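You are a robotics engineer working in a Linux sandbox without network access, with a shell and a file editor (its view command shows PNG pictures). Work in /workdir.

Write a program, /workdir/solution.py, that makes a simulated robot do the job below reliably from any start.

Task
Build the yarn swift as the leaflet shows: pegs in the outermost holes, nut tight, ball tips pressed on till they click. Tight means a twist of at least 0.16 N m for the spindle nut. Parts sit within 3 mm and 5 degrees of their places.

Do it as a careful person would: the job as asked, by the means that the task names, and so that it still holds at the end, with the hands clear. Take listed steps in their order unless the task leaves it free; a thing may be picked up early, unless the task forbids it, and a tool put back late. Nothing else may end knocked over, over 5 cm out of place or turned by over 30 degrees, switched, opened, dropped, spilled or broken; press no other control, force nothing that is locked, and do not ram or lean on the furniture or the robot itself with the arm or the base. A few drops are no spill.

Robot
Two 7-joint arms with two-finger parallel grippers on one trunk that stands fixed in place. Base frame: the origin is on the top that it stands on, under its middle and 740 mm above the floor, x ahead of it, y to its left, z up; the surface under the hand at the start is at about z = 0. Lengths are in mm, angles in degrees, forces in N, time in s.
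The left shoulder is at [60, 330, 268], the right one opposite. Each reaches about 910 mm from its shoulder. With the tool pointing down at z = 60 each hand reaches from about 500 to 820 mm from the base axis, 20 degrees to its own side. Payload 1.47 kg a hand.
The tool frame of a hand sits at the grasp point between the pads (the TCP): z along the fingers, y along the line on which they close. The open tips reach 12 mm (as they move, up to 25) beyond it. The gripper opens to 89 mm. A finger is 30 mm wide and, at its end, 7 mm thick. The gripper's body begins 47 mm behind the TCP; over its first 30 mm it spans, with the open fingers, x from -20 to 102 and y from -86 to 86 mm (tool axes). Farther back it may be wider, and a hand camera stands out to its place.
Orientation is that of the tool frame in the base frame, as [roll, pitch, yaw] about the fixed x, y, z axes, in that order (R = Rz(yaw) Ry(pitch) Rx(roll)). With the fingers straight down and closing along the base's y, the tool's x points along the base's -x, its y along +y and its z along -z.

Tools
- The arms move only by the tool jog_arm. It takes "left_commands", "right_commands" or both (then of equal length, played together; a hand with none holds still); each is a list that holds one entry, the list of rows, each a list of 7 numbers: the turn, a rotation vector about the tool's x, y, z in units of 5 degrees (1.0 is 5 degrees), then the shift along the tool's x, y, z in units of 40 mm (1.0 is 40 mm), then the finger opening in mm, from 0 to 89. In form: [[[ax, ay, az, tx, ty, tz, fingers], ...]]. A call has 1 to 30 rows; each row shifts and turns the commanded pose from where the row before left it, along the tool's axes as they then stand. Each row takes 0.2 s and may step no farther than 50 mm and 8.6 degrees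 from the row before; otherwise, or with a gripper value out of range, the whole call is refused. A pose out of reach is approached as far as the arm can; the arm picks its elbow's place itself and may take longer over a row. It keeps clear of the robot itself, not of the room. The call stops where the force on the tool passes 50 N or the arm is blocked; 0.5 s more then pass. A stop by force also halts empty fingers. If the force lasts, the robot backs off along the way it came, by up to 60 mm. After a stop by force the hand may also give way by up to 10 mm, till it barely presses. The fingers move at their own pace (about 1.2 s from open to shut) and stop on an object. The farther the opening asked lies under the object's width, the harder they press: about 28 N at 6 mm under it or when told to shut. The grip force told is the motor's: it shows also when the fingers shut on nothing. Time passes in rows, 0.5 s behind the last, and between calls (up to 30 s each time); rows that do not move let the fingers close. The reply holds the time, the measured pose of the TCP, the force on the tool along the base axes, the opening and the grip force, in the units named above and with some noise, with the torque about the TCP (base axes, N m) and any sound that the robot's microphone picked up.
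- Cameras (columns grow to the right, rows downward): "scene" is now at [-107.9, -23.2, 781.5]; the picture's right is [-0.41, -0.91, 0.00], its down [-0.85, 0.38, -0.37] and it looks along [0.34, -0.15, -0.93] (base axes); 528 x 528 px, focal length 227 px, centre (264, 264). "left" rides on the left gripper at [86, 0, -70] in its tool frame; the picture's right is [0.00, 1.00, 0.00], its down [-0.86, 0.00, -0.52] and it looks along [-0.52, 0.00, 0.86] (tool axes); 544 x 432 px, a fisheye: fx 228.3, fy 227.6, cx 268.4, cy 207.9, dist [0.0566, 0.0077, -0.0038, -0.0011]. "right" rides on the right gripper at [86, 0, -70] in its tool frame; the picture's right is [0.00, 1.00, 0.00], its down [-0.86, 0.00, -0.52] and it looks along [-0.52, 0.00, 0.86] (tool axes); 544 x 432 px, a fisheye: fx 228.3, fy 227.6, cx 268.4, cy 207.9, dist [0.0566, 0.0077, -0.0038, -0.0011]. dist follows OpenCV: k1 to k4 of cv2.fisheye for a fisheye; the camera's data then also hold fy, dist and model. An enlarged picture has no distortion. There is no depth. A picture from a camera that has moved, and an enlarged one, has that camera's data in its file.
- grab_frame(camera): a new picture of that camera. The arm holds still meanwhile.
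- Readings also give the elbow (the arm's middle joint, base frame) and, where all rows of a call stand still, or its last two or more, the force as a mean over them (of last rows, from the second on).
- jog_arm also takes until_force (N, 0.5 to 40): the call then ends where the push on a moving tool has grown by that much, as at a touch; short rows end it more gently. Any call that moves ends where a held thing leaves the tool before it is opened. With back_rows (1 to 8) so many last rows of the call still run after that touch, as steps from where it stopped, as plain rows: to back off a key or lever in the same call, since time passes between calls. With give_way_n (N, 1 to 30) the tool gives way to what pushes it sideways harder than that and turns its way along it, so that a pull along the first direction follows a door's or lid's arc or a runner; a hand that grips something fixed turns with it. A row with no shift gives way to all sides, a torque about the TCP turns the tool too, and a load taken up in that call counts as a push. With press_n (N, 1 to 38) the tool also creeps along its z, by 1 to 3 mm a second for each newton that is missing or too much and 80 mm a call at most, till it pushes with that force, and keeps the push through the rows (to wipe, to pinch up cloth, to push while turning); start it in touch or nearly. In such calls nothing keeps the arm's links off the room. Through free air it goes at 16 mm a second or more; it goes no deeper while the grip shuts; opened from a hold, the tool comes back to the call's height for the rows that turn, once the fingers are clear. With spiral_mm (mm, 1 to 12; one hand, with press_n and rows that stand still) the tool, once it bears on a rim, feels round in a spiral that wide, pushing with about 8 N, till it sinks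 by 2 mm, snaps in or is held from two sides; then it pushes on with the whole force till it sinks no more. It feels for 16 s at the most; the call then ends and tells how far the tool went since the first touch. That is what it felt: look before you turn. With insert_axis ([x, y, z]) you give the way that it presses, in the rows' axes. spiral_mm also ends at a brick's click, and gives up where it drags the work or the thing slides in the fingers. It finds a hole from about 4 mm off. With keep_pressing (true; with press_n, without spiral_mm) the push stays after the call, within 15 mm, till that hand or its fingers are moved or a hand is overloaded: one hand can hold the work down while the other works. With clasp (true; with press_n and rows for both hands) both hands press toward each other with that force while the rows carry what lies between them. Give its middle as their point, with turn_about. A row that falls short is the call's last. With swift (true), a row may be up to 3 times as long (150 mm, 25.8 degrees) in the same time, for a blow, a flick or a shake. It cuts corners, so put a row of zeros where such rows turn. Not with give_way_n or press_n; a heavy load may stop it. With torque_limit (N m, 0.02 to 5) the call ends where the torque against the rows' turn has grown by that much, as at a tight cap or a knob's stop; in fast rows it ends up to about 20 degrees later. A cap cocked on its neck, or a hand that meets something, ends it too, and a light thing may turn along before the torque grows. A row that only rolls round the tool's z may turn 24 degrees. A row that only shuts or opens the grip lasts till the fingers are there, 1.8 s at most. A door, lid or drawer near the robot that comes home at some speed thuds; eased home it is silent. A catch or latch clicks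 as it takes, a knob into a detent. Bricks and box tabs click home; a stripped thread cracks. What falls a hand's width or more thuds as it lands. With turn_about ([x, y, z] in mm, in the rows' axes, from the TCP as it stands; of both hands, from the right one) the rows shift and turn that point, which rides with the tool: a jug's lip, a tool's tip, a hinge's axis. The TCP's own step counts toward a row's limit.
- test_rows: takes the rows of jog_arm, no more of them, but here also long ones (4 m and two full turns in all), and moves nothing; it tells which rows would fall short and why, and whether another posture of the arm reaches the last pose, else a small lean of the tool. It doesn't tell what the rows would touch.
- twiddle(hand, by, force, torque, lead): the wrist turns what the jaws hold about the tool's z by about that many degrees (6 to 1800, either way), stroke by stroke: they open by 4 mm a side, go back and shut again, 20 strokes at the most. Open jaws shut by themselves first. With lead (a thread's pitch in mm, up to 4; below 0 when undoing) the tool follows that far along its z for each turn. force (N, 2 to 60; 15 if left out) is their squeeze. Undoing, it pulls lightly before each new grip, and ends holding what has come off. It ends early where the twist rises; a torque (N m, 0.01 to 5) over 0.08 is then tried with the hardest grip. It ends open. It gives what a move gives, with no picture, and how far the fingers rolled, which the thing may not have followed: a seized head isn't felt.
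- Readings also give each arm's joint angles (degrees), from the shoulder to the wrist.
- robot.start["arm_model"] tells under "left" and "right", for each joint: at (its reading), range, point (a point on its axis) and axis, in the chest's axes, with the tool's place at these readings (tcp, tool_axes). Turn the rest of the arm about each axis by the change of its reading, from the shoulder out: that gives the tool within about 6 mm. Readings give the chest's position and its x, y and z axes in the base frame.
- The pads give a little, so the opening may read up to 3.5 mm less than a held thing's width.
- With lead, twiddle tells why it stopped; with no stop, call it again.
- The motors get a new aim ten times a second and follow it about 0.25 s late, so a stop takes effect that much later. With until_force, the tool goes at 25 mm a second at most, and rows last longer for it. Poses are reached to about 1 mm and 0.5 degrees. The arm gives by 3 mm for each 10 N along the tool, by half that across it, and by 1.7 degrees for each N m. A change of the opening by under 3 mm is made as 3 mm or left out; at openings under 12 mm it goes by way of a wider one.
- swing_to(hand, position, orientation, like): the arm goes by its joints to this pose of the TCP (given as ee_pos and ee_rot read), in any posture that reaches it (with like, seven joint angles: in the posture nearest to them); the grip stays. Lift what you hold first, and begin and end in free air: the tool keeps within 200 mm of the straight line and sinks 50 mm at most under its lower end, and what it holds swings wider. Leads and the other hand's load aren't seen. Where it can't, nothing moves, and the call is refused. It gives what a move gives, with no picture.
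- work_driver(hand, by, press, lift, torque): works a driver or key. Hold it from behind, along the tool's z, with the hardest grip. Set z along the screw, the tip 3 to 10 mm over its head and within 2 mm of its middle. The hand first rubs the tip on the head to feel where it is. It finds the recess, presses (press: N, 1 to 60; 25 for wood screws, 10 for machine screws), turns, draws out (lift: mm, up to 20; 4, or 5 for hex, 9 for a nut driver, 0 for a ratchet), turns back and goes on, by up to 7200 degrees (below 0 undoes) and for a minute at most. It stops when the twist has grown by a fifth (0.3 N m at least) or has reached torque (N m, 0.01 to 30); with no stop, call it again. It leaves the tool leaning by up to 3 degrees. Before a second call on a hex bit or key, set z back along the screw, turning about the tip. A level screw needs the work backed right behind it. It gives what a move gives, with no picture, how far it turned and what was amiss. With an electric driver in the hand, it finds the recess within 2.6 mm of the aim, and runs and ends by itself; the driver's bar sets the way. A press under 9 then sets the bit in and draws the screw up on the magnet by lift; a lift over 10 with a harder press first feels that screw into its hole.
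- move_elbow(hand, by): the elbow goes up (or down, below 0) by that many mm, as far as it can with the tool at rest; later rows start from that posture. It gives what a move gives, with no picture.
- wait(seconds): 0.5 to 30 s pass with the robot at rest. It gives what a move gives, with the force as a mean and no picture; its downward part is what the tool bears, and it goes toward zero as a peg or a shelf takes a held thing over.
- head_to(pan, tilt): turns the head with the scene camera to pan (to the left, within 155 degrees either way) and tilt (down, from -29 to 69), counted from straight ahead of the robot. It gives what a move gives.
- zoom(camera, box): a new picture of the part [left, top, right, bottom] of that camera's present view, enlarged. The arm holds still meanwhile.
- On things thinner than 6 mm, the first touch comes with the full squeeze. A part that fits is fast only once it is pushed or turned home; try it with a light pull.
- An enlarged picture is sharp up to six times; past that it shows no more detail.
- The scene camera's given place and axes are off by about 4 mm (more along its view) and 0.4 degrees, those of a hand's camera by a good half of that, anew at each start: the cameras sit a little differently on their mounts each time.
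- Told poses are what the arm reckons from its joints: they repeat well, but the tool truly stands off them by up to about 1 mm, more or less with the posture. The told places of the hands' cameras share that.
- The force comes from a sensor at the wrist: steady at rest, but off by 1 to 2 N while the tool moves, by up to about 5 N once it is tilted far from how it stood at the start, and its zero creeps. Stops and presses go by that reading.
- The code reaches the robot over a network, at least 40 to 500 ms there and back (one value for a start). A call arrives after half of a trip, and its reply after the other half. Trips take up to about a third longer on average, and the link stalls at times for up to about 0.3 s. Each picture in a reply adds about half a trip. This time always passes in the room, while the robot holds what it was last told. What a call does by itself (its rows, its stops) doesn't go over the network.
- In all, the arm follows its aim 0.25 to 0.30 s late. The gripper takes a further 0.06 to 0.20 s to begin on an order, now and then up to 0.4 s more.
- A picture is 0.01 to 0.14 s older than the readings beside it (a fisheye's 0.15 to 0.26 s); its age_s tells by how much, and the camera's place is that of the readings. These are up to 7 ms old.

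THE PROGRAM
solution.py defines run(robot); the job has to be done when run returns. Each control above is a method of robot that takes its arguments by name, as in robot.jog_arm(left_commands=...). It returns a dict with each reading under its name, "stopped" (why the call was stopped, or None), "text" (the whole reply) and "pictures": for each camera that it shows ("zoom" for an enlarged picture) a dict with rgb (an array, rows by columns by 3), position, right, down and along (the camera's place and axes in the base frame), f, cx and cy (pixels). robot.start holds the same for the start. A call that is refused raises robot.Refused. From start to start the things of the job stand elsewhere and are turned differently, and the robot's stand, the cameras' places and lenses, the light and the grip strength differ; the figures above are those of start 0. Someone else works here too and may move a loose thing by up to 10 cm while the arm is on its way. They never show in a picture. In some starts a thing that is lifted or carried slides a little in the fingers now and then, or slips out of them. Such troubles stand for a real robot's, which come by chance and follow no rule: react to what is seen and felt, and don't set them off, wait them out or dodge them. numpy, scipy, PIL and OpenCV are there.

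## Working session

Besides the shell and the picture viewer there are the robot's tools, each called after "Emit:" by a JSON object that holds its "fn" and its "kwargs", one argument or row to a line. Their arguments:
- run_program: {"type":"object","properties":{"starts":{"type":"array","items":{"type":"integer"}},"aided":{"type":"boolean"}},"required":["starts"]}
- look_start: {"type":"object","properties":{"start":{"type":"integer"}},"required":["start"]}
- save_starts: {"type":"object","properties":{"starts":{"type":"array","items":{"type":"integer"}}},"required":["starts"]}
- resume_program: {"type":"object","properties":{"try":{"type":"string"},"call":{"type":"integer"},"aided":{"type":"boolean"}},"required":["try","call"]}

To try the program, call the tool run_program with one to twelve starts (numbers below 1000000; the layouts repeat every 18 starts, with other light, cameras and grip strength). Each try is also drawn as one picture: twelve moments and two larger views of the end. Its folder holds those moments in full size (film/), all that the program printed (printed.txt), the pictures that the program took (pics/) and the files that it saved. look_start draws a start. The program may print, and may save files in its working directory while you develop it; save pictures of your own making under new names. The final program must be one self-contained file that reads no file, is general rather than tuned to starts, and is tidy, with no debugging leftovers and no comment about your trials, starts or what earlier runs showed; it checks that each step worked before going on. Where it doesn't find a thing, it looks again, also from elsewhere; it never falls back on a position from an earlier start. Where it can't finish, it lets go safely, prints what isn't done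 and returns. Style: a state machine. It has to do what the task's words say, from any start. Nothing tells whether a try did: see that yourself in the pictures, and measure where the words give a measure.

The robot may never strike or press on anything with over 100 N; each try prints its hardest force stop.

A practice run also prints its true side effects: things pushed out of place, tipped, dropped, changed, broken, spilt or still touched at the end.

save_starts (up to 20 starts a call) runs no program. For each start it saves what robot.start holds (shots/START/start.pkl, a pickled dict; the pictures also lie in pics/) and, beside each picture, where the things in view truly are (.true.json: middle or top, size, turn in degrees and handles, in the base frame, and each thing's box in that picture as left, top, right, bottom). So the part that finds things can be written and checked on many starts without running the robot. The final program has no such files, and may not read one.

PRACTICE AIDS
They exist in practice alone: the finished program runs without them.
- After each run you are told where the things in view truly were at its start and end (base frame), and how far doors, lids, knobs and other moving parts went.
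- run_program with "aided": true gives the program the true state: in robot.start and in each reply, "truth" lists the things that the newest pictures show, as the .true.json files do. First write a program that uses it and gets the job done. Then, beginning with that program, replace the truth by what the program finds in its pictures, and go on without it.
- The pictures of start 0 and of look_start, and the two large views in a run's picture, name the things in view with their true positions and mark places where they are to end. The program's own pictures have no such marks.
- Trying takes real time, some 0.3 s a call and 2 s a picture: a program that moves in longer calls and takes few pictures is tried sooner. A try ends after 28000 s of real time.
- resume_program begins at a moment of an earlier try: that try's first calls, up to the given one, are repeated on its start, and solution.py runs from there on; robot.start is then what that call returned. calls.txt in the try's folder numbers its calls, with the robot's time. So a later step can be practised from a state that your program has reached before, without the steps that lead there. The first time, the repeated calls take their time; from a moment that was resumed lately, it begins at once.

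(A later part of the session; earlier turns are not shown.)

```bash
cd /workdir && cat src/00_head.py src/10_parts.py src/30_arms.py
```

```text
"""Builds the yarn swift as its leaflet shows.

Lengths are in mm, angles in degrees, forces in N. A pose is a 4 x 4 matrix. A part's own frame
lies in the middle of its underside (a peg's under its collar), z up and x along a bar.
"""
import math
from collections import namedtuple
from contextlib import suppress
from copy import copy
from itertools import islice, product

import cv2
import numpy as np
from scipy.optimize import least_squares
from scipy.sparse.csgraph import dijkstra
from scipy.spatial.transform import Rotation as Rot


class Trouble(Exception):
    """A step did not go as it should."""


# ---------------------------------------------------------------- geometry

UP = np.array([0., 0., 1.])


def norm(v):
    return np.linalg.norm(v, axis=-1)


def dot(a, b):
    return np.sum(a * b, -1)


def unit(v):
    return v / np.maximum(norm(v), 1e-9)[..., None]


def wrap(deg, period=360.):
    return (deg + period / 2) % period - period / 2


def lattice(*ranges):
    """A row for each combination of the values."""
    return np.stack(np.meshgrid(*ranges), -1).reshape(-1, len(ranges))


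def flat(deg):
    """Level unit vector(s) at a heading."""
    a = np.radians(deg)
    return np.stack([np.cos(a), np.sin(a), np.zeros_like(a)], -1)


def heading_of(v):
    return np.degrees(np.arctan2(v[..., 1], v[..., 0]))


def frame(place=(0, 0, 0), axes=np.eye(3)):
    place, axes = np.asarray(place, float), np.asarray(axes, float)
    pose = np.zeros(np.broadcast_shapes(place.shape[:-1], axes.shape[:-2]) + (4, 4))
    pose[..., :3, :3], pose[..., :3, 3], pose[..., 3, 3] = axes, place, 1
    return pose


def upright(place, yaw=0.):
    ahead = flat(np.asarray(yaw, float))
    return frame(place, np.stack([ahead, np.cross(UP, ahead), UP + 0 * ahead], -1))


def downward(place, heading, lean=0.):
    """Tool pose: fingers down, the camera toward heading, the wrist leaning that way by lean."""
    heading, lean = np.broadcast_arrays(np.asarray(heading, float), np.radians(lean))
    ahead, c, s = flat(heading), np.cos(lean)[..., None], np.sin(lean)[..., None]
    return frame(place, np.stack([ahead * c - UP * s, flat(heading - 90), -UP * c - ahead * s], -1))


def nudge(six):
    """Pose from a shift and a rotation vector."""
    return frame(six[:3], Rot.from_rotvec(six[3:], degrees=True).as_matrix())


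def shifted(pose, by):
    return frame(pose[..., :3, 3] + by, pose[..., :3, :3])


def raised(pose, by):
    return shifted(pose, UP * by)


def carry(pose, points):
    return np.asarray(points, float) @ pose[:3, :3].T + pose[:3, 3]


def place_of(pose):
    return pose[..., :3, 3]


def yaw_of(pose):
    return heading_of(pose[..., :3, 0])


def tilt_of(pose):
    return math.degrees(math.acos(np.clip(pose[2, 2], -1, 1)))


def turn_between(a, b):
    return Rot.from_matrix(a[:3, :3].T @ b[:3, :3]).as_rotvec(degrees=True)


def between(a, b, share):
    turn = Rot.from_rotvec(turn_between(a, b) * share, degrees=True).as_matrix()
    return frame(place_of(a) + (place_of(b) - place_of(a)) * share, a[:3, :3] @ turn)


inv = np.linalg.inv


# ---------------------------------------------------------------- shapes of the parts

def ring(centre, radius):
    rim = flat(np.linspace(0, 360, int(np.clip(5 * radius, 24, 64)), endpoint=False))
    return np.asarray(centre, float) + radius * rim, np.cross(UP, rim)


def stretch(a, b, spacing=3.):
    a, b = np.asarray(a, float), np.asarray(b, float)
    count = max(2, int(norm(b - a) / spacing))
    shares = (np.arange(count)[:, None] + .5) / count
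    return a + shares * (b - a), np.tile(unit(b - a), (count, 1))


class Drum(namedtuple('Drum', 'z0 r0 z1 r1 rims', defaults=('both',))):
    """A round solid about z; rims names the ends that show as edges."""

    def edges(self, eye):
        found = [ring((0, 0, z), r) for z, r, end in ((self.z0, self.r0, 'bottom'), (self.z1, self.r1, 'top'))
                 if self.rims in ('both', end)]
        grazing = (self.r0 + (self.r1 - self.r0) * (eye[2] - self.z0) / (self.z1 - self.z0)) / max(norm(eye[:2]), 1e-6)
        if abs(grazing) < .9 and self.z1 - self.z0 > 4:
            for side in flat(heading_of(eye) + np.array([1, -1]) * math.degrees(math.acos(grazing))):
                found.append(stretch(side * self.r0 + UP * self.z0, side * self.r1 + UP * self.z1, 2.))
        return found

    def holds(self, p):
        radius = np.interp(p[..., 2], (self.z0, self.z1), (self.r0, self.r1))
        return (p[..., 2] > self.z0) & (p[..., 2] < self.z1) & (norm(p[..., :2]) < radius - .05)


class Globe(namedtuple('Globe', 'z radius')):
    """A ball, cut off at z = 0."""

    def edges(self, eye):
        view = eye - UP * self.z
        near = self.radius / norm(view)
        across = unit(np.cross(view, [.01, 1, 0]))
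        axes = np.stack([across, np.cross(unit(view), across), unit(view)])
        points, tangents = ring((0, 0, self.radius * near), self.radius * math.sqrt(1 - near ** 2))
        points = points @ axes + UP * self.z
        return [(points[points[:, 2] > 0], (tangents @ axes)[points[:, 2] > 0])]

    def holds(self, p):
        return (p[..., 2] > 0) & (norm(p - UP * self.z) < self.radius - .3)


class Block(namedtuple('Block', 'x0 x1 width z0 z1')):
    """A stretch of a bar."""

    def edges(self, eye):
        half = self.width / 2
        found = [stretch((self.x0, y, z), (self.x1, y, z)) for y in (-half, half) for z in (self.z0, self.z1)]
        return found + [stretch((x, -half, self.z1), (x, half, self.z1), 1.5) for x in (self.x0, self.x1)]

    def holds(self, p):
        return ((p[..., 0] > self.x0) & (p[..., 0] < self.x1) & (abs(p[..., 1]) < self.width / 2)
                & (p[..., 2] > self.z0) & (p[..., 2] < self.z1))


class Bore(namedtuple('Bore', 'x z radius')):
    """The mouth of a hole."""

    def edges(self, eye):
        return [ring((self.x, 0, self.z), self.radius)]

    def holds(self, p):
        return np.zeros(p.shape[:-1], bool)


class Notch(namedtuple('Notch', 'x width z')):
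    """Two edges across a bar, x from its middle."""

    def edges(self, eye):
        half = self.width / 2 - 3
        return [stretch((x, -half, self.z), (x, half, self.z), 1.5) for x in (-self.x, self.x)]

    def holds(self, p):
        return np.zeros(p.shape[:-1], bool)


def bar(length, width, height, notch_up, holes=()):
    """A bar with chamfered edges; its middle hole comes last."""
    end, face, notch, mouth = length / 2, width - .4, width / 2 + .3, width / 2 + 1.8
    holes = [Bore(side * x, height, 5.15) for x in holes for side in (-1, 1)]
    if not notch_up:
        return [Block(-end, end, face, 0, height), *holes, Bore(0, height, 5.15)]
    return [Block(-end, -mouth, face, 0, height), Block(mouth, end, face, 0, height), Notch(notch, width, height - 1.5),
            Block(-notch, notch, face, 0, height / 2), *holes, Bore(0, height / 2, 5.15)]


def bored(height, side, face, hole):
    """The top of a turned part: its chamfer and its countersunk hole."""
    return [Drum(height - 1, side, height, face, 'top'), Bore(0, height, hole + 1), Bore(0, height - 1, hole)]


SPINDLE_TOP = 115.
SPINDLE = [Drum(95, 4.09, SPINDLE_TOP - 1.5, 4.09, 'none'), Drum(SPINDLE_TOP - 1.5, 4.09, SPINDLE_TOP, 3.05, 'top')]
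PEG_TOP, PEG_SHOULDER, PEG_STEM = 99.5, 89.5, 16.
STUD = [Drum(PEG_SHOULDER, 3.85, PEG_TOP - 1.6, 3.85, 'none'), Drum(PEG_TOP - 1.6, 3.85, PEG_TOP, 2.85, 'top')]
PEG_HOLES = (120., 160., 200.)
PEG_RADIUS = PEG_HOLES[-1]
RACK_PLACES = (-84., -28., 28., 84.)

# The room that a thing takes: length, width, lowest and highest z. A round thing has no length.
Kind = namedtuple('Kind', 'patch length width bottom top solids')
KINDS = {
    'base': Kind('foot', 300, 40, 0, 22, [*bar(300, 40, 22, True)[:-1], Drum(22, 4.09, 95, 4.09, 'none'), *SPINDLE]),
    'foot': Kind('foot', 300, 40, 0, 22, bar(300, 40, 22, False)),
    'lower arm': Kind('arm', 440, 34, 0, 18, bar(440, 34, 18, True, PEG_HOLES)),
    'upper arm': Kind('arm', 440, 34, 0, 18, bar(440, 34, 18, False, PEG_HOLES)),
    'spacer': Kind('spacer', 0, 45, 0, 40, [Drum(0, 22, 12, 22, 'bottom'), Drum(12, 22, 39, 17.1, 'none'),
                                            Bore(0, 0, 5.5), *bored(39.6, 17.1, 16.2, 4.5)]),
    'washer': Kind('washer', 0, 32, 0, 8, [Drum(0, 16, 6.6, 16, 'bottom'), *bored(7.6, 16, 15.55, 4.45)]),
    'nut': Kind('nut', 0, 29, 0, 14, [Drum(0, 9, 4, 9), Drum(4, 14.7, 13, 14.7, 'bottom'),
                                      Bore(0, 0, 5.3), *bored(14, 14.7, 14.2, 4.3)]),
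    'ball': Kind('ball', 0, 28, 0, 24, [Globe(10, 13.6), Drum(0, 9.8, 4, 12.2, 'bottom'),
                                        Bore(0, 0, 5.2), Bore(0, 1, 4.1)]),
    'peg': Kind('peg', 0, 14, -PEG_STEM, PEG_TOP, [Drum(-PEG_STEM, 4.8, 0, 4.8, 'none'), Drum(0, 14, 3.5, 14),
                                                   Drum(6, 6.85, PEG_SHOULDER, 6.85, 'top'), *STUD]),
    'rack': Kind('rack', 232, 50, 0, 22, None),
    'leaflet': Kind('leaflet', 430, 10, 0, 263, None),
}
KIT = ('lower arm', 'upper arm', 'base', 'foot', 'leaflet', 'rack', 'spacer', 'nut',
       *['washer'] * 2, *['ball'] * 4, *['peg'] * 4)
# Bars that look alike from afar; the first has its notch up.
TWINS = {'arm': ('lower arm', 'upper arm'), 'foot': ('base', 'foot')}
# The tilts at which a part can come to rest on the table.
RESTS = {'base': (0, 90), 'spacer': (0, 100, 180), 'nut': (0, 90, 180), 'ball': (0, 112, 145, 180), 'peg': (94.5,)}


def resting(name, tilt):
    """The pose of a part that rests on the table with its middle over the origin and its top tilted toward x."""
    kind = KINDS[name]
    if not tilt:
        return np.eye(4)
    pose = nudge([0, 0, 0, 0, tilt, 0]) @ upright(-UP * (kind.bottom + kind.top) / 2, 90 * bool(kind.length))
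    eye = carry(inv(pose), (0, 999, 0))
    points = np.vstack([edge for solid in kind.solids for edge, _ in solid.edges(eye)])
    return raised(pose, -carry(pose, points)[:, 2].min())


class Part:
    """A thing of the kit. pose is None while it is missing; misses are the places where it was sought in vain."""

    def __init__(self, name, pose=None):
        self.name, self.pose, self.fitted, self.misses = name, pose, False, []

    @property
    def kind(self):
        return KINDS[self.name]

    @property
    def fallen(self):
        return self.pose is not None and tilt_of(self.pose) > 45

    @property
    def rest(self):
        """The part's pose in a level frame under its middle."""
        return resting(self.name, tilt_of(self.pose) * self.fallen)

    @property
    def ground(self):
        """That level frame, on the table."""
        level = self.pose @ inv(self.rest)
        return upright(place_of(level) * [1, 1, 0], yaw_of(level))

    def lose(self):
        if self.pose is not None:
            self.misses.append(self.pose)
        self.pose, self.fitted = None, False

    def find(self, ground):
        """Notes where the part was sighted. The rack's ends look alike, so it has turned as little as it can."""
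        if self.name == 'rack' and self.misses:
            before = yaw_of(self.misses[-1])
            ground = upright(place_of(ground), before + wrap(yaw_of(ground) - before, 180))
        self.pose = ground @ resting(self.name, RESTS.get(self.name, (0,))[0])


# ---------------------------------------------------------------- the arms

class Chain:
    """One arm's joints, built from the model that the robot gives."""

    def __init__(self, model, chest):
        self.at = np.array(model['at'])
        self.limits = np.array(model['range'])
        self.points = np.array(model['point']) + chest
        self.axes = unit(np.array(model['axis']))
        self.tcp = np.array(model['tcp']) + chest
        self.tool = Rot.from_matrix(np.array(model['tool_axes']).T).as_matrix()
        self.shoulder = self.points[0]
        points, axes, tool = (v[0] for v in self.forward(np.zeros((1, 7))))
        self.signs = np.sign([axes[0, 2], axes[4, 2], axes[6, 2]])
        self.upper, self.fore = points[3] - points[1], points[4] - points[3]
        self.wrist = place_of(tool) - points[4]

    def forward(self, q):
        """Joint points, joint axes and tool poses for rows of joint angles."""
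        turn, shift = np.tile(np.eye(3), (len(q), 1, 1)), np.zeros((len(q), 3))
        points, axes = [], []
        for j in range(7):
            points.append(turn @ self.points[j] + shift)
            axes.append(turn @ self.axes[j])
            step = Rot.from_rotvec(np.outer(q[:, j] - self.at[j], self.axes[j]), degrees=True)
            turn = turn @ step.as_matrix()
            shift = points[-1] - turn @ self.points[j]
        return np.stack(points, 1), np.stack(axes, 1), frame(turn @ self.tcp + shift, turn @ self.tool)

    def inverse(self, poses):
        """Joint angles with the elbow upright for tool poses, and which of them are in reach."""
        poses = np.reshape(poses, (-1, 4, 4))
        z = poses[:, :3, 2]
        upper, fore = norm(self.upper), norm(self.fore)
        hub = place_of(poses) - self.wrist[2] * z - self.shoulder
        out = unit(hub * [1, 1, 0])
        side = unit(out - z * dot(out, z)[:, None])
        for _ in range(8):
            wrist = hub + self.wrist[0] * side
            ahead, span = np.sign(dot(wrist, out)), np.maximum(norm(wrist), 1.)
            azimuth = heading_of(wrist * ahead[:, None])
            rise = np.arctan2(norm(wrist[:, :2]) * ahead, wrist[:, 2])
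            a, b = (np.arccos(np.clip((m * m + span ** 2 - n * n) / (2 * m * span), -1, 1))
                    for m, n in ((upper, fore), (fore, upper)))
            pitch = rise + b - math.atan2(self.fore[0], self.fore[2])
            axis = flat(azimuth) * np.sin(pitch)[:, None] + UP * np.cos(pitch)[:, None]
            normal = flat(azimuth + 90)
            hinge = np.cross(axis, z)
            hinge = unit(hinge * np.sign(dot(hinge, normal))[:, None] + 1e-3 * normal)
            before, side = side, unit(np.cross(z, hinge))

        def angle(start, end, about):
            return np.degrees(np.arctan2(dot(np.cross(start, end), about), dot(start, end)))

        shoulder = np.degrees(rise - a - math.atan2(self.upper[0], self.upper[2]))
        q = np.stack([azimuth * self.signs[0], shoulder, 0 * azimuth, np.degrees(pitch) - shoulder,
                      angle(normal, hinge, axis) * self.signs[1], angle(axis, z, hinge),
                      angle(side, poses[:, :3, 0], z) * self.signs[2]], 1)
        ok = (span < upper + fore - 12) & (span > 90) & (norm(side - before) < .01)
        ok &= np.all((q > self.limits[:, 0] + 4) & (q < self.limits[:, 1] - 4), 1)
        return q, ok


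SHUT_TIP = 24.3


def tip_reach(opening):
    """How far the fingertips stand beyond the TCP."""
    return float(np.interp(opening, (22, 32, 45, 60, 75, 89), (25, 24.7, 23.5, 20.9, 17, 12)))


class Hand:
    """An arm with its gripper and camera. aim is the pose that the motors were last given."""

    def __init__(self, robot, name, readings):
        self.robot, self.name, self.readings = robot, name, readings
        self.chain = Chain(robot.start['arm_model'][name], np.array(robot.start['chest position']))
        lens = robot.start['pictures'][name]
        self.eye = inv(self.pose) @ Picture(lens).told
        self.lens = np.array([[lens['f'], 0, lens['cx']], [0, lens['fy'], lens['cy']], [0, 0, 1]])
        self.distortion, self.picture_size = np.array(lens['dist'], float), lens['rgb'].shape[1::-1]
        self.mount = np.eye(4)
        self.aim, self.opening, self.trail = self.pose, min(self.width, 89.), []
        self.load, self.load_pose, self.clicked = None, None, False

    def reading(self, what):
        return np.array(self.readings[f'{self.name}_{what}'], float)

    @property
    def pose(self):
        return frame(self.reading('ee_pos'), Rot.from_euler('xyz', self.reading('ee_rot'), degrees=True).as_matrix())

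    @property
    def joints(self):
        return self.reading('joint angles')

    @property
    def width(self):
        return float(self.reading('width'))

    @property
    def thrust(self):
        """How hard the hand presses down."""
        return float(self.reading('contact_force')[2])

    @property
    def holding(self):
        return self.load is not None and self.width > 3 and self.reading('finger_force') > 10

    def call(self, control, **arguments):
        try:
            reply = getattr(self.robot, control)(**arguments)
        except self.robot.Refused as refusal:
            raise Trouble(f'{control} was refused: {refusal}') from refusal
        self.readings.update({key: value for key, value in reply.items() if key != 'pictures'})
        heard = reply['text'].partition('heard:')[2]
        self.clicked |= 'snap' in heard or 'click' in heard
        return reply

    def jog(self, poses, **options):
        """One row to each of the poses. Tells why the call stopped early, if it did."""
        rows = [[*(turn_between(a, b) / 5), *(place_of(inv(a) @ b) / 40), self.opening]
                for a, b in zip([self.aim, *poses], poses)]
        stopped = self.call('jog_arm', **{f'{self.name}_commands': [np.array(rows).tolist()]}, **options)['stopped']
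        if 'press_n' in options:
            self.aim = self.pose
        elif stopped:
            way = unit(place_of(poses[-1]) - place_of(self.aim))
            self.aim = shifted(self.aim, way * dot(way, place_of(self.pose) - place_of(self.aim)))
        else:
            self.aim = poses[-1]
        if norm(place_of(self.aim) - place_of(self.pose)) > 8 + .6 * norm(self.reading('contact_force')):
            self.aim = self.pose
            return stopped or 'fell short'
        return stopped

    def glide(self, goal, step=30., **options):
        """Moves in a straight line, by step mm a row. Tells why it stopped early, if it did."""
        count = math.ceil(max(norm(place_of(goal) - place_of(self.aim)) / step,
                              norm(turn_between(self.aim, goal)) / min(step / 2, 7), 1e-3))
        poses = [between(self.aim, goal, (k + 1) / count) for k in range(count)]
        for first in range(0, count, 30):
            stopped = self.jog(poses[first:first + 30], **options)
            if stopped:
                return stopped
        return None

    def move(self, goal, step=30., **options):
        stopped = self.glide(goal, step, **options)
        if stopped:
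            raise Trouble(f'the {self.name} hand was stopped: {stopped}')

    def home_in(self, goal, tolerance=.35):
        """Comes down on a pose, again and again with the miss taken out, as the joints have play."""
        aim = goal
        for _ in range(3):
            self.move(raised(aim, 8))
            self.jog([raised(aim, 4), aim])
            miss = place_of(goal) - place_of(self.pose)
            if norm(miss[:2]) < tolerance:
                break
            aim = shifted(aim, .7 * miss)

    def swing(self, goal, joints):
        """Goes by the joints to a pose. Where the robot won't swing, the tool is led along the same way."""
        angles = Rot.from_matrix(goal[:3, :3]).as_euler('xyz', degrees=True)
        try:
            stopped = self.call('swing_to', hand=self.name, position=place_of(goal).tolist(),
                                orientation=angles.tolist(), like=joints.tolist())['stopped']
        except Trouble:
            way = np.linspace(self.joints, joints, 2 + int(abs(joints - self.joints).max() / 10))
            for pose in [*self.chain.forward(way)[2][1:-1], goal]:
                self.move(pose)
            return
        self.aim = self.pose if stopped else goal
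        if stopped:
            raise Trouble(f'the {self.name} arm was stopped: {stopped}')

    def set_fingers(self, opening):
        self.opening = float(np.clip(opening, 0, 89))
        for _ in range(3):
            before = self.width
            self.jog([self.aim] * 2)
            if abs(self.width - self.opening) < 2 or abs(self.width - before) < .5 or self.reading('finger_force') > 15:
                break

    def look(self, point, radius):
        """An enlarged picture of what lies within radius of a point."""
        local = carry(inv(self.pose @ self.eye), point)
        middle = cv2.fisheye.distortPoints(local[None, None, :2] / max(local[2], 1.), self.lens, self.distortion)[0, 0]
        half = int(np.clip(self.lens[0, 0] * radius / norm(local), 36, 140))
        corner = np.clip(middle - half, 0, np.array(self.picture_size) - 2 * half).astype(int)
        return self.zoom([*corner.tolist(), *(corner + 2 * half).tolist()])

    def zoom(self, box):
        data = self.call('zoom', camera=self.name, box=box)['pictures']['zoom']
        return Picture(data, self.mount, (self.pose, self.width, tip_reach(self.width)))


def tipping(hub, point, angle):
    """How the cross moves when it tips on its spindle, down on the side of a point."""
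    out = unit((point - hub) * [1, 1, 0])
    return frame(hub + 10 * out) @ nudge([0, 0, 0, *(np.cross(UP, out) * angle)]) @ frame(-hub - 10 * out)


class Push:
    """A push at the end of an arm. The cross tips on its spindle under it, so the hand follows that arc.

    seat is the tool's pose with the part home and the cross level; height tells how far the part is from home.
    """
    PLAY, SLACK, GIVE = 4.3, .7, .11

    def __init__(self, hand, hub, seat, height):
        self.hand, self.hub, self.seat = hand, hub, seat
        self.rest, self.lead = hand.thrust, UP * height
        self.follow([self.tipped(shifted(seat, self.lead), angle) for angle in np.linspace(0, self.PLAY, 10)])

    def tipped(self, pose, angle):
        return tipping(self.hub, place_of(self.seat), angle) @ pose

    def follow(self, poses):
        stopped = self.hand.jog(poses)
        if stopped:
            raise Trouble(f'the push was stopped: {stopped}')
        self.force = self.hand.thrust - self.rest
        self.angle = self.PLAY + self.SLACK + self.GIVE * self.force
        *self.drift, self.height = place_of(self.tipped(self.hand.pose, -self.angle)) - place_of(self.seat)

    def press(self, force, lowest):
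        """Goes deeper till the part clicks, the force is reached or the height is down to lowest."""
        while not self.hand.clicked and self.force < force and self.height > lowest:
            by = np.clip(.6 * (force - self.force), 1, 2.5)
            self.lead = self.lead - [*(.4 * np.array(self.drift)), by]
            self.follow([self.tipped(shifted(self.seat, self.lead + UP * left), self.angle) for left in (by / 2, 0)])

    def rock(self, radius):
        """Circles about the line of the push, to free a part that has tilted or caught on an edge."""
        leads = [*(self.lead + radius * flat(np.arange(0, 361, 45))), self.lead]
        self.follow([self.tipped(shifted(self.seat, lead), self.angle) for lead in leads])

    def ease_off(self):
        """Takes the force off and lets the cross come back level."""
        slack, shares = UP * self.height, np.linspace(1, 0, 12)
        leads = slack + np.outer(np.maximum(2 * shares - 1, 0), self.lead - slack)
        self.hand.jog([self.tipped(shifted(self.seat, lead), self.angle * s) for lead, s in zip(leads, shares)])
```

```bash
cd /workdir && cat src/40_room.py src/50_plan.py
```

```text
# ---------------------------------------------------------------- keeping clear of things

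# A box about a pose; radius rounds its upright edges outward and pad all of them.
Obstacle = namedtuple('Obstacle', 'pose half radius pad', defaults=(0., 0.))
TABLE_FAR, WALL_GAP = 750., 85.
# Nearer than this to the other arm, or to a shoulder's column, the robot may refuse a move.
ARM_GAP, COLUMN_GAP = 64., 16.
LEAFLET_SLANT, LEAFLET_LEAN = 305., 30.


def post(x, y, radius, bottom, top):
    return Obstacle(frame((x, y, (bottom + top) / 2)), (0, 0, (top - bottom) / 2), radius)


MAST = [post(0, 0, 52, 0, 98), Obstacle(nudge([-72, 0, 450, 0, -4.6, 0]), (0, 0, 380), 34.)]


def obstacles_of(name, pose):
    kind = KINDS[name]
    if name == 'leaflet':
        sheet = pose @ nudge([0, 0, 0, -LEAFLET_LEAN, 0, 0]) @ frame((0, 0, LEAFLET_SLANT / 2))
        return [Obstacle(sheet, (kind.length / 2, 2, LEAFLET_SLANT / 2)),
                Obstacle(pose @ frame((0, 230, kind.top / 2)), (kind.length / 2, 80, kind.top / 2))]
    middle, half = pose @ frame((0, 0, (kind.bottom + kind.top) / 2)), (kind.top - kind.bottom) / 2
    if not kind.length:
        return [Obstacle(middle, (0, 0, half), kind.width / 2)]
    found = [Obstacle(middle, (kind.length / 2, kind.width / 2, half))]
    if name == 'base':
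        found.append(Obstacle(pose @ frame((0, 0, SPINDLE_TOP / 2)), (0, 0, SPINDLE_TOP / 2), 4.))
    return found


def gaps(obstacles, balls):
    """The least distance between the obstacles and each row of balls (x, y, z, radius)."""
    centres = balls[..., :3].reshape(-1, 3).T
    least = np.full(centres.shape[1], 999.)
    for o in obstacles:
        x, y, z = abs(o.pose[:3, :3].T @ (centres - place_of(o.pose)[:, None])) - np.reshape(o.half, (3, 1))
        side = np.sqrt(np.maximum(x, 0) ** 2 + np.maximum(y, 0) ** 2) + np.minimum(np.maximum(x, y), 0) - o.radius
        gap = np.sqrt(np.maximum(side, 0) ** 2 + np.maximum(z, 0) ** 2) + np.minimum(np.maximum(side, z), 0)
        least = np.minimum(least, gap - o.pad)
    return (least.reshape(balls.shape[:-1]) - balls[..., 3]).min(-1)


def placed(poses, balls):
    """Balls given in a frame, at each of that frame's poses."""
    centres = balls[:, :3] @ np.swapaxes(poses[..., :3, :3], -1, -2) + place_of(poses)[..., None, :]
    return np.concatenate([centres, np.broadcast_to(balls[:, 3:], centres.shape[:-1] + (1,))], -1)


def part_balls(name):
    kind = KINDS[name]
    if kind.length:
        end = (kind.length - kind.width) / 2 + 4
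        return np.array([(x, 0, kind.top / 2, kind.width / 2) for x in np.linspace(-end, end, int(end / 10))])
    heights = np.arange(kind.bottom + 7, kind.top, 14) if name == 'peg' else [kind.top / 2]
    return np.array([(0, 0, z, kind.width / 2) for z in heights])


def gripper_balls(opening):
    pad, tip, knuckle = opening / 2, tip_reach(opening), 33 + .43 * opening
    half = [(x, pad + 3.5, tip - 4, 4) for x in (-11, 0, 11)]
    half += [(x, pad + 6, tip - back, 6.5) for x in (-9, 9) for back in (15, 27)]
    half += [(0, pad + 16, -14, 15), (0, knuckle, -34, 16), (0, 28, -64, 20), (0, 16, -112, 34), (-34, 8, -92, 20)]
    middle = [(0, 0, -66, 19), (50, 0, -80, 18), (86, 0, -72, 20), (0, 0, -160, 44)]
    return np.array(half + [(x, -y, z, r) for x, y, z, r in half] + middle)


def arm_balls(chain, q):
    """Balls along the upper arm and along the rest of the arm, and the tool's poses."""
    points, axes, tool = chain.forward(q)
    shoulder, top, elbow, wrist, hub = (points[:, j] for j in (1, 2, 3, 4, 6))
    fore = unit(axes[:, 4] * np.sign(dot(axes[:, 4], wrist - elbow))[:, None])

    def stack(*balls):
        return np.stack([np.c_[centre, np.full(len(q), radius)] for centre, radius in balls], 1)

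    upper = stack((shoulder, 68), *((shoulder + (top - shoulder) * share, 62) for share in (.25, .5, .75)))
    rest = stack((elbow, 80), *((wrist - fore * back, 56) for back in (280, 210, 140, 70)), (wrist, 60),
                 (hub, 44), (hub - tool[:, :3, 2] * 50, 48), (hub - tool[:, :3, 2] * 97, 56))
    return upper, rest, tool


def shortest_way(chain, nodes, clearance, margin):
    """The joint angles on the way from the first node to the second; near these two it may pass closer than margin."""
    allowed = np.minimum(clearance(nodes) - 3, margin)
    cost = norm((nodes[:, None] - nodes) * [1, 1, 1, .7, .3, .3, .3]) + 25
    clear = set()
    while True:
        before = dijkstra(cost, indices=0, return_predecessors=True)[1]
        if before[1] < 0:
            return None
        path = [1]
        while path[0]:
            path.insert(0, before[path[0]])
        for a, b in set(zip(path, path[1:])) - clear:
            line = np.linspace(nodes[a], nodes[b], 6 + int(abs(nodes[b] - nodes[a]).max() / 2))
            gone = np.r_[0, np.cumsum(norm(np.diff(place_of(chain.forward(line)[2]), axis=0)))] * margin / 250
            needed = np.minimum(allowed[a] + gone, allowed[b] + gone[-1] - gone)
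            if np.any(clearance(line) < np.minimum(needed, margin)):
                cost[a, b] = cost[b, a] = 0
                break
            clear.add((a, b))
        else:
            return nodes[path[1:]]


class Room:
    """What stands where, and ways for the arms between it."""
    MARGIN = 25.

    def __init__(self, hands, table_sides):
        self.hands, self.table_sides, self.leeway = hands, table_sides, 0.
        self.parts = [Part(name) for name in KIT]

    def named(self, *names):
        return [part for part in self.parts if part.name in names]

    def missing(self):
        return [part for part in self.parts if part.pose is None]

    def shapes(self, parts):
        return [o for part in parts if part.pose is not None for o in obstacles_of(part.name, part.pose)]

    def take_stock(self, pictures):
        """Looks for the missing parts in pictures from high up.

        Where these show the whole table, dim signs count for a part that was seen before.
        """
        seen, robot = {}, MAST + self.columns()
        for part in self.missing():
            if part in self.racked():
                continue
            patches = [part.kind.patch] + ['tipped base'] * bool(part.name == 'base' and part.misses)
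            if patches[0] not in seen:
                seen[patches[0]] = [(s, place_of(picture.pose)) for picture, patch in product(pictures, patches)
                                    for s in sight(picture, patch)]
            taken = robot + self.shapes(other for other in self.parts if other not in self.racked())
            tall = robot + self.shapes(other for other in self.parts if other.name == 'leaflet'
                                       or other.kind.patch == patches[0] and (other.fitted or other.name == 'peg'))
            free = [s._replace(score=s.score - .12 * sum(norm(place_of(s.pose - miss)) < 15 for miss in part.misses))
                    for s, eye in seen[patches[0]] if gaps(taken, np.array([[*place_of(s.pose)[:2], 3, 6]])) > 0
                    and gaps(tall, np.linspace([*place_of(s.pose), 6], [*eye, 6], 60)) > 0]
            best = max(free, key=lambda s: s.score, default=None)
            if best and best.score > (DIM if part.misses and len(pictures) > 1 else 1):
                part.find(best.pose)
                self.fill_rack()

    def racked(self):
        """The pegs that have not left the rack."""
        return [peg for peg in self.named('peg') if not (peg.fitted or peg.misses)]

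    def fill_rack(self):
        rack, = self.named('rack')
        for peg, x in zip(self.named('peg'), RACK_PLACES):
            if rack.pose is not None and peg in self.racked():
                peg.pose = rack.pose @ frame((x, 0, rack.kind.top))

    def walls(self):
        return [Obstacle(frame((0, self.table_sides[0] - WALL_GAP - 500, 0)), (2000, 500, 2000)),
                Obstacle(frame((TABLE_FAR + WALL_GAP + 500, 0, 0)), (500, 2000, 2000))]

    def columns(self):
        return [post(*hand.chain.shoulder[:2], 64, 0, 290) for hand in self.hands]

    def obstacles(self, hand, without=()):
        """Everything that a hand's arm has to keep clear of, but the table."""
        found = self.walls() + MAST + [column._replace(pad=COLUMN_GAP - self.leeway) for column in self.columns()]
        for other in self.hands:
            if other is not hand:
                upper, rest, tool = arm_balls(other.chain, other.joints[None])
                balls = np.vstack([upper[0], rest[0], placed(tool[0], gripper_balls(other.opening)[-8:])])
                found += [Obstacle(frame(ball[:3]), (0, 0, 0), 0., ball[3] + ARM_GAP - self.leeway) for ball in balls]
        return found + self.shapes(part for part in self.parts if part is not hand.load and part not in without)

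    def clearance(self, hand, q, obstacles, tool_balls):
        """How far the arm, with these balls at its tool, keeps from the obstacles and from itself."""
        upper, rest, tool = arm_balls(hand.chain, q)
        carried = placed(tool, tool_balls)
        apart = norm(carried[:, :, None, :3] - upper[:, None, :, :3]) - carried[:, :, None, 3] - upper[:, None, :, 3]
        return np.minimum.reduce([gaps(obstacles, np.hstack([rest, carried])), apart.min((1, 2)),
                                  gaps(self.walls(), upper) + self.MARGIN])

    def route(self, hand, start, goal, obstacles, tool_balls):
        """Joint angles to swing through, one after the other, from start to goal; or None."""
        obstacles = obstacles + [Obstacle(frame((0, 0, -500)), (2000, 2000, 500))]
        ends = hand.chain.forward(np.stack([start, goal]))[2]
        vias = [raised(end, by) for end in ends for by in (40, 90, 150, 220)]
        vias += [shifted(end, (by, 0, by / 2)) for end in ends for by in (70, 150)]
        foot = hand.chain.shoulder * [1, 1, 0]
        for share in (0, .5, 1):
            pose = hand.chain.forward((start + (goal - start) * share)[None])[2][0]
            out = unit(place_of(pose) * [1, 1, 0] - foot)
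            vias += [frame(foot + out * radius + UP * z, pose[:3, :3])
                     for radius in (240, 340, 440) for z in (200, 290, 380)]
        q, ok = hand.chain.inverse(np.array(vias))
        q = np.vstack([q[ok], *hand.trail])

        def clearance(joints):
            return self.clearance(hand, joints, obstacles, tool_balls)

        for margin in (self.MARGIN, self.MARGIN / 3):
            path = shortest_way(hand.chain, np.vstack([start, goal, q[clearance(q) > margin]]), clearance, margin)
            if path is not None:
                return path
        return None

    def travel(self, hand, goal):
        """Swings a hand, with what it holds, to a pose in free air."""
        q, ok = hand.chain.inverse(goal)
        balls = gripper_balls(hand.width)
        if hand.load:
            balls = np.vstack([balls, placed(hand.load_pose, part_balls(hand.load.name))])
        path = self.route(hand, hand.joints, q[0], self.obstacles(hand), balls) if ok[0] else None
        if path is None:
            raise Trouble(f'the {hand.name} hand has no free way to {place_of(goal).round()}')
        stops, hand.trail = [], [hand.joints, *path]
        for a, b in zip(hand.trail, path):
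            count = 1 + int(abs(b - a)[0] / 75)
            stops += [a + (b - a) * (k + 1) / count for k in range(count)]
        for joints in stops[:-1]:
            hand.swing(hand.chain.forward(joints[None])[2][0], joints)
        hand.swing(goal, stops[-1])


# ---------------------------------------------------------------- planning

HOVER, FINGER_PLAY, FINGER_HALF = 70., 14., 15.
ARM_LEVEL = 70.
QUARTERS = (0, 90, 180, 270)
LOWER_ARM, UPPER_ARM, NUT = 4, 5, 7

# A step of the leaflet: the part, the step whose part carries it, and its place on that part.
Step = namedtuple('Step', 'name on place')
STEPS = [
    Step('base', None, np.eye(4)),
    Step('foot', 0, upright((0, 0, 0), 90)),
    Step('spacer', 0, frame((0, 0, 22))),
    Step('washer', 0, frame((0, 0, 62))),
    Step('lower arm', 0, frame((0, 0, ARM_LEVEL))),
    Step('upper arm', LOWER_ARM, upright((0, 0, 0), 90)),
    Step('washer', 0, frame((0, 0, ARM_LEVEL + 18))),
    Step('nut', 0, frame((0, 0, ARM_LEVEL + 28))),
    *(Step('peg', arm, upright(flat(yaw) * PEG_RADIUS + UP * 18, yaw))
      for arm in (LOWER_ARM, UPPER_ARM) for yaw in (0, 180)),
    *(Step('ball', peg, frame((0, 0, PEG_SHOULDER))) for peg in range(8, 12)),
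]

# How a part is taken: the width between the fingers, how low their tips may go, and the choices
# of lean, of the place along a bar and of the camera's heading.
Grip = namedtuple('Grip', 'width floor leans offsets headings', defaults=((0,), (0,)))
GRIPS = {
    'base': Grip(8.2, 58, (0, 15, 28), (0,), range(0, 180, 15)),
    'foot': Grip(40, 2.5, (0, 12), (68,)),
    'lower arm': Grip(34, 2, (0, 12, -12), (44, 70), (180, 0)),
    'upper arm': Grip(34, 2, (0, 12, -12), (44, 70), (180, 0)),
    'spacer': Grip(38, 27, (0, 12, -12)),
    'washer': Grip(32, 1, (0, 7, -7)),
    'nut': Grip(30.5, 3, (0,)),
    'peg': Grip(14, 45, (0, 15, -15, 30)),
    'ball': Grip(27.8, 1.5, (0, 12, -12)),
}
# Leans, and holds off the pads' middle, that only serve to fetch a small part out of a tight corner.
STEEP_LEANS, EDGE_OFFSETS = (12, 20, 27, 33, -20, -27, -35, -45), (0, 9, -9)
# The hand can lean this far either way at the table, so it rights a fallen part by up to their difference.
LEAST_LEAN, MOST_LEAN = -62, 33
FALLEN_LEANS = (LEAST_LEAN, -45, -20, 0, 20, MOST_LEAN)
FALLEN_OFFSETS = {'base': (34, 60), 'peg': (6, -24, 34), 'ball': (-2,)}

# A push fit: the heights over its seat at which a part meets its mate, gets tight, stays on by itself
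# and is handed over to the fingertips; the steps of force that lead it in, and the most that the fingers' hold bears.
PushFit = namedtuple('PushFit', 'meets tight stays enough forces firm')
PUSH_FITS = {'peg': PushFit(PEG_STEM, 12.5, 10.5, 4, (7, 11, 14), 14),
             'ball': PushFit(PEG_TOP - PEG_SHOULDER, 9.5, 8, 4.5, (3.5, 5, 6.5), 10)}
PUSH_TILT = 7.

# hold is the tool's pose in the part's frame; pick and put are the tool's poses in the room.
Move = namedtuple('Move', 'score hand part width hold pick put')


def grips_of(part, cornered):
    """The grips to try on a part; more of them if it lies where the usual ones don't reach it."""
    grip = GRIPS[part.name]
    if part.fallen:
        offsets = FALLEN_OFFSETS.get(part.name, (0,))
        grip = Grip(44 if part.name == 'spacer' else grip.width, 1.5, FALLEN_LEANS, offsets, (180, 0))
        return [grip if cornered else grip._replace(offsets=offsets[:1], headings=(180,))]
    if cornered and not part.kind.length:
        return [grip._replace(leans=STEEP_LEANS), grip._replace(leans=(0, 7, -7), offsets=EDGE_OFFSETS)]
    return [grip]


def holds_of(part, grip):
    """Tool poses in a part's frame, each with its drawback."""
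    found, toll = [], .06 if part.fallen else 12 / max(*grip.leans, 1)
    for lean, offset, heading in product(grip.leans, grip.offsets, grip.headings):
        # The fingers' lower corner stands so near that their slanting edge meets the part low down.
        side, a = math.copysign(1, lean), math.radians(abs(lean))
        beside = min(FINGER_HALF * math.cos(a), min(part.kind.top / 4, 4) / max(math.tan(a), .01))
        corner = downward((offset, 0, grip.floor) + flat(heading) * side * beside, heading, lean)
        found.append((inv(part.rest) @ corner @ frame((-side * FINGER_HALF, 0, -tip_reach(grip.width))),
                      abs(lean) * toll + abs(offset - grip.offsets[0]) / 3))
    return found


def spins(name, pose):
    """A part's pose at each heading that will do as well."""
    turns = upright((0, 0, 0), np.arange(0., 360, 180 if KINDS[name].length else 15))
    return frame(place_of(pose), turns[:, :3, :3] @ pose[:3, :3])


def alike(part):
    """The poses in which a part would lie just as it does."""
    return spins(part.name, part.pose) if abs(part.pose[2, 2]) > .99 else part.pose[None]


def needs_righting(part):
    return part.fallen and part.name not in ('base', 'peg')


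def next_poses(part, target):
    """Where a part may go next: to the target or, if it has to be righted first, less tilted to where it lies."""
    if not needs_righting(part):
        return spins(part.name, target)
    now = round(tilt_of(part.pose))
    least = now + LEAST_LEAN - MOST_LEAN
    tilt = min([rest for rest in RESTS[part.name] if least <= rest < now], default=least)
    return spins(part.name, part.ground @ resting(part.name, tilt))


def rise_over(name, target):
    """How far over its place a part is brought, so that the camera sees that place."""
    if name in PUSH_FITS or tilt_of(target) > 5 or target[2, 3] < 1 and name != 'foot':
        return 60.
    return SPINDLE_TOP - target[2, 3] + (30 if KINDS[name].length else 62 if name == 'spacer' else 42)


def ease(room, hand, stops, obstacles, opening):
    """How well a hand can work at each of some poses: a score and the joint angles.

    stops holds these poses and, alike, the others that it passes on the same errand without a change of posture.
    """
    q, ok = hand.chain.inverse(np.concatenate(stops))
    first, gap = q[:len(stops[0])], np.full(len(q), -1.)
    ok &= abs(q - np.tile(first, (len(stops), 1))).max(1) < 70
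    if ok.any():
        gap[ok] = room.clearance(hand, q[ok], obstacles, gripper_balls(opening))
    score = np.minimum(gap, 20) - np.maximum(abs(q[:, 6]) - 60, 0) / 20 - np.maximum(abs(q[:, 3] - 104) - 64, 0) / 2
    return np.where(gap > 2, score, -np.inf).reshape(len(stops), -1).min(0), first


def stops_for(room, name, puts, target):
    """The tool's poses over a part's place, on it and, where it is pushed on, with the cross tipped."""
    stops = [puts, raised(puts, rise_over(name, target))]
    if name in PUSH_FITS and target[2, 3] > ARM_LEVEL:
        hub = place_of(room.named('base')[0].pose) + UP * ARM_LEVEL
        stops.append(tipping(hub, place_of(target), PUSH_TILT) @ puts)
    return stops


def moves_for(room, hand, part, targets, cornered=False):
    """Ways for one hand to bring a part to one of the target poses, which share one place."""
    grips, target = grips_of(part, cornered), targets[0]
    obstacles, opening = room.obstacles(hand, without=[part]), grips[0].width + FINGER_PLAY
    below = [p for p in room.parts if p.fitted and norm(place_of(p.pose)[:2] - place_of(target)[:2]) < 10]
    beside = room.obstacles(hand, without=[part] + below)
    found = []
    for hold, drawback in (entry for grip in grips for entry in holds_of(part, grip)):
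        picks, puts = alike(part) @ hold, targets @ hold
        if not LEAST_LEAN - 1 < math.degrees(math.atan2(-puts[0, 2, 0], -puts[0, 2, 2])) < MOST_LEAN + 1:
            continue
        pick_scores, pick_q = ease(room, hand, [picks, raised(picks, HOVER)], obstacles, opening)
        if pick_scores.max() == -np.inf:
            continue
        put_scores, put_q = ease(room, hand, stops_for(room, part.name, puts, target), beside, opening)
        scores = pick_scores[:, None] + put_scores - abs(pick_q[:, None, 6] - put_q[:, 6]) / 40 - drawback
        for i, j in zip(*np.unravel_index(np.argsort(-scores, None)[:4], scores.shape)):
            if scores[i, j] > -np.inf:
                found.append(Move(scores[i, j], hand, part, grips[0].width, hold, picks[i], puts[j]))
    return found


def can_carry(room, move):
    """Whether a free way leads from where a part is lifted to where it is lowered, and to a part that has strayed."""
    hand, name, load_pose = move.hand, move.part.name, inv(move.hold)
    ends = np.stack([raised(move.pick, HOVER), raised(move.put, rise_over(name, move.put @ load_pose))])
    q, empty = hand.chain.inverse(ends)[0], gripper_balls(hand.width)
    if move.part.misses and room.route(hand, hand.joints, q[0], room.obstacles(hand), empty) is None:
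        return False
    balls = np.vstack([gripper_balls(move.width), placed(load_pose, part_balls(name))])
    obstacles = room.obstacles(hand, without=[move.part])
    return room.clearance(hand, q, obstacles, balls).min() > 1 and room.route(hand, *q, obstacles, balls) is not None


def best_of(room, moves):
    return next((move for move in sorted(moves, key=lambda move: -move.score)[:8] if can_carry(room, move)), None)


def moves_toward(room, hand, parts, target):
    return [move for part in parts for move in moves_for(room, hand, part, next_poses(part, target))]


def rank_sites(room, hand, near):
    """Poses for the base foot near a pose, by the room that they leave the swift and the hand."""
    base, = room.named('base')
    grid = lattice(np.arange(-100., 241, 10), np.arange(-200., 201, 10), np.arange(-85., 86, 5))
    sites = upright(place_of(near) + grid * [1, 1, 0], yaw_of(near) + grid[:, 2])
    fixed = room.walls() + MAST + room.columns()
    lying = fixed + room.shapes(p for p in room.parts if p is not base)
    standing = fixed + room.shapes(room.named('leaflet', 'rack'))
    standing += [post(*place_of(p.pose)[:2], 60 if p.kind.length else 30, 0, 200)
                 for p in room.named('lower arm', 'upper arm', 'washer', 'nut', 'peg', 'ball')]

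    def cross(radii, z, radius):
        return np.array([(*(flat(yaw) * r)[:2], z, radius) for yaw in QUARTERS for r in radii])

    ends = placed(sites, cross([PEG_RADIUS], 0, 0))[..., :2]
    spans = norm(ends - hand.chain.shoulder[:2])
    score = np.minimum.reduce([norm(place_of(sites)[:, :2] - hand.chain.shoulder[:2]) - 195,
                               spans.min(1) - 130, 620 - spans.max(1), ends[..., 0].min(1) - 60,
                               ends[..., 1].min(1) - room.table_sides[0], room.table_sides[1] - ends[..., 1].max(1)])
    for obstacles, balls in ((lying, cross(range(30, 140, 26), 11, 22)),
                             (standing, np.vstack([cross(range(80, 210, 25), 78, 19), cross([PEG_RADIUS], 170, 25)]))):
        open_ = score > 0
        score[open_] = np.minimum(score[open_], gaps(obstacles, placed(sites[open_], balls)))
    score = np.minimum(score, 45) - norm(grid[:, :2]) / 60 - abs(grid[:, 2]) / 40 - 999 * (score < 5)
    while score.max() > -100:
        best = score.argmax()
        yield sites[best]
        score[norm((grid - grid[best]) * [1, 1, 2]) < 35] = -999


def landings(room, worker, part, target):
    """The part as it would lie at free places from which the worker can bring it on; the handiest first."""
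    room, (right, left) = copy(room), room.table_sides
    room.parts = [other for other in room.parts if other is not part]
    taken = MAST + room.columns() + room.shapes(room.parts)
    spots = lattice(np.arange(60., 520, 30), np.arange(right + 60, left - 60, 30), [0.])
    spots = spots[gaps(taken, placed(frame(spots), np.array([(0, 0, z, 60) for z in (10, 70, 130)]))) > 0]
    spots = spots[np.argsort(norm(spots - place_of(part.pose + target) / 2))]
    for spot, turn in product(spots[:120:5], (0, 45, -45, 90) if part.fallen or part.kind.length else (0,)):
        landing = Part(part.name, upright(spot, heading_of(worker.chain.shoulder - spot) + turn) @ part.rest)
        balls = placed(landing.pose, part_balls(part.name))
        if (np.all((balls[:, 0] > 0) & (balls[:, 1] > right) & (balls[:, 1] < left)) and gaps(taken, balls) > 15
                and any(move.score > 10 for move in moves_toward(room, worker, [landing], target))):
            yield landing


def best_relay(room, worker, parts, target):
    """A move that sets one of the parts down where the worker can take it."""
    for hand, part in product(sorted(room.hands, key=lambda h: h is not worker), parts):
        for landing in islice(landings(room, worker, part, target), 12):
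            move = best_of(room, moves_for(room, hand, part, alike(landing), cornered=True))
            if move:
                return move
    return None


def rehearse(room, hand, site):
    """How many of the steps a hand can do with the base at a site."""
    room, built = copy(room), []
    room.parts = [copy(part) for part in room.parts]
    for step in STEPS:
        target = site if step.on is None else built[step.on].pose @ step.place
        spare = [part for part in room.named(step.name) if not part.fitted]
        move = best_of(room, moves_toward(room, hand, spare, target))
        part = move.part if move else spare[0]
        if not move and (part.kind.length and not part.misses or not any(landings(room, hand, part, target))):
            break
        part.pose, part.fitted = target, True
        built.append(part)
    return len(built)
```

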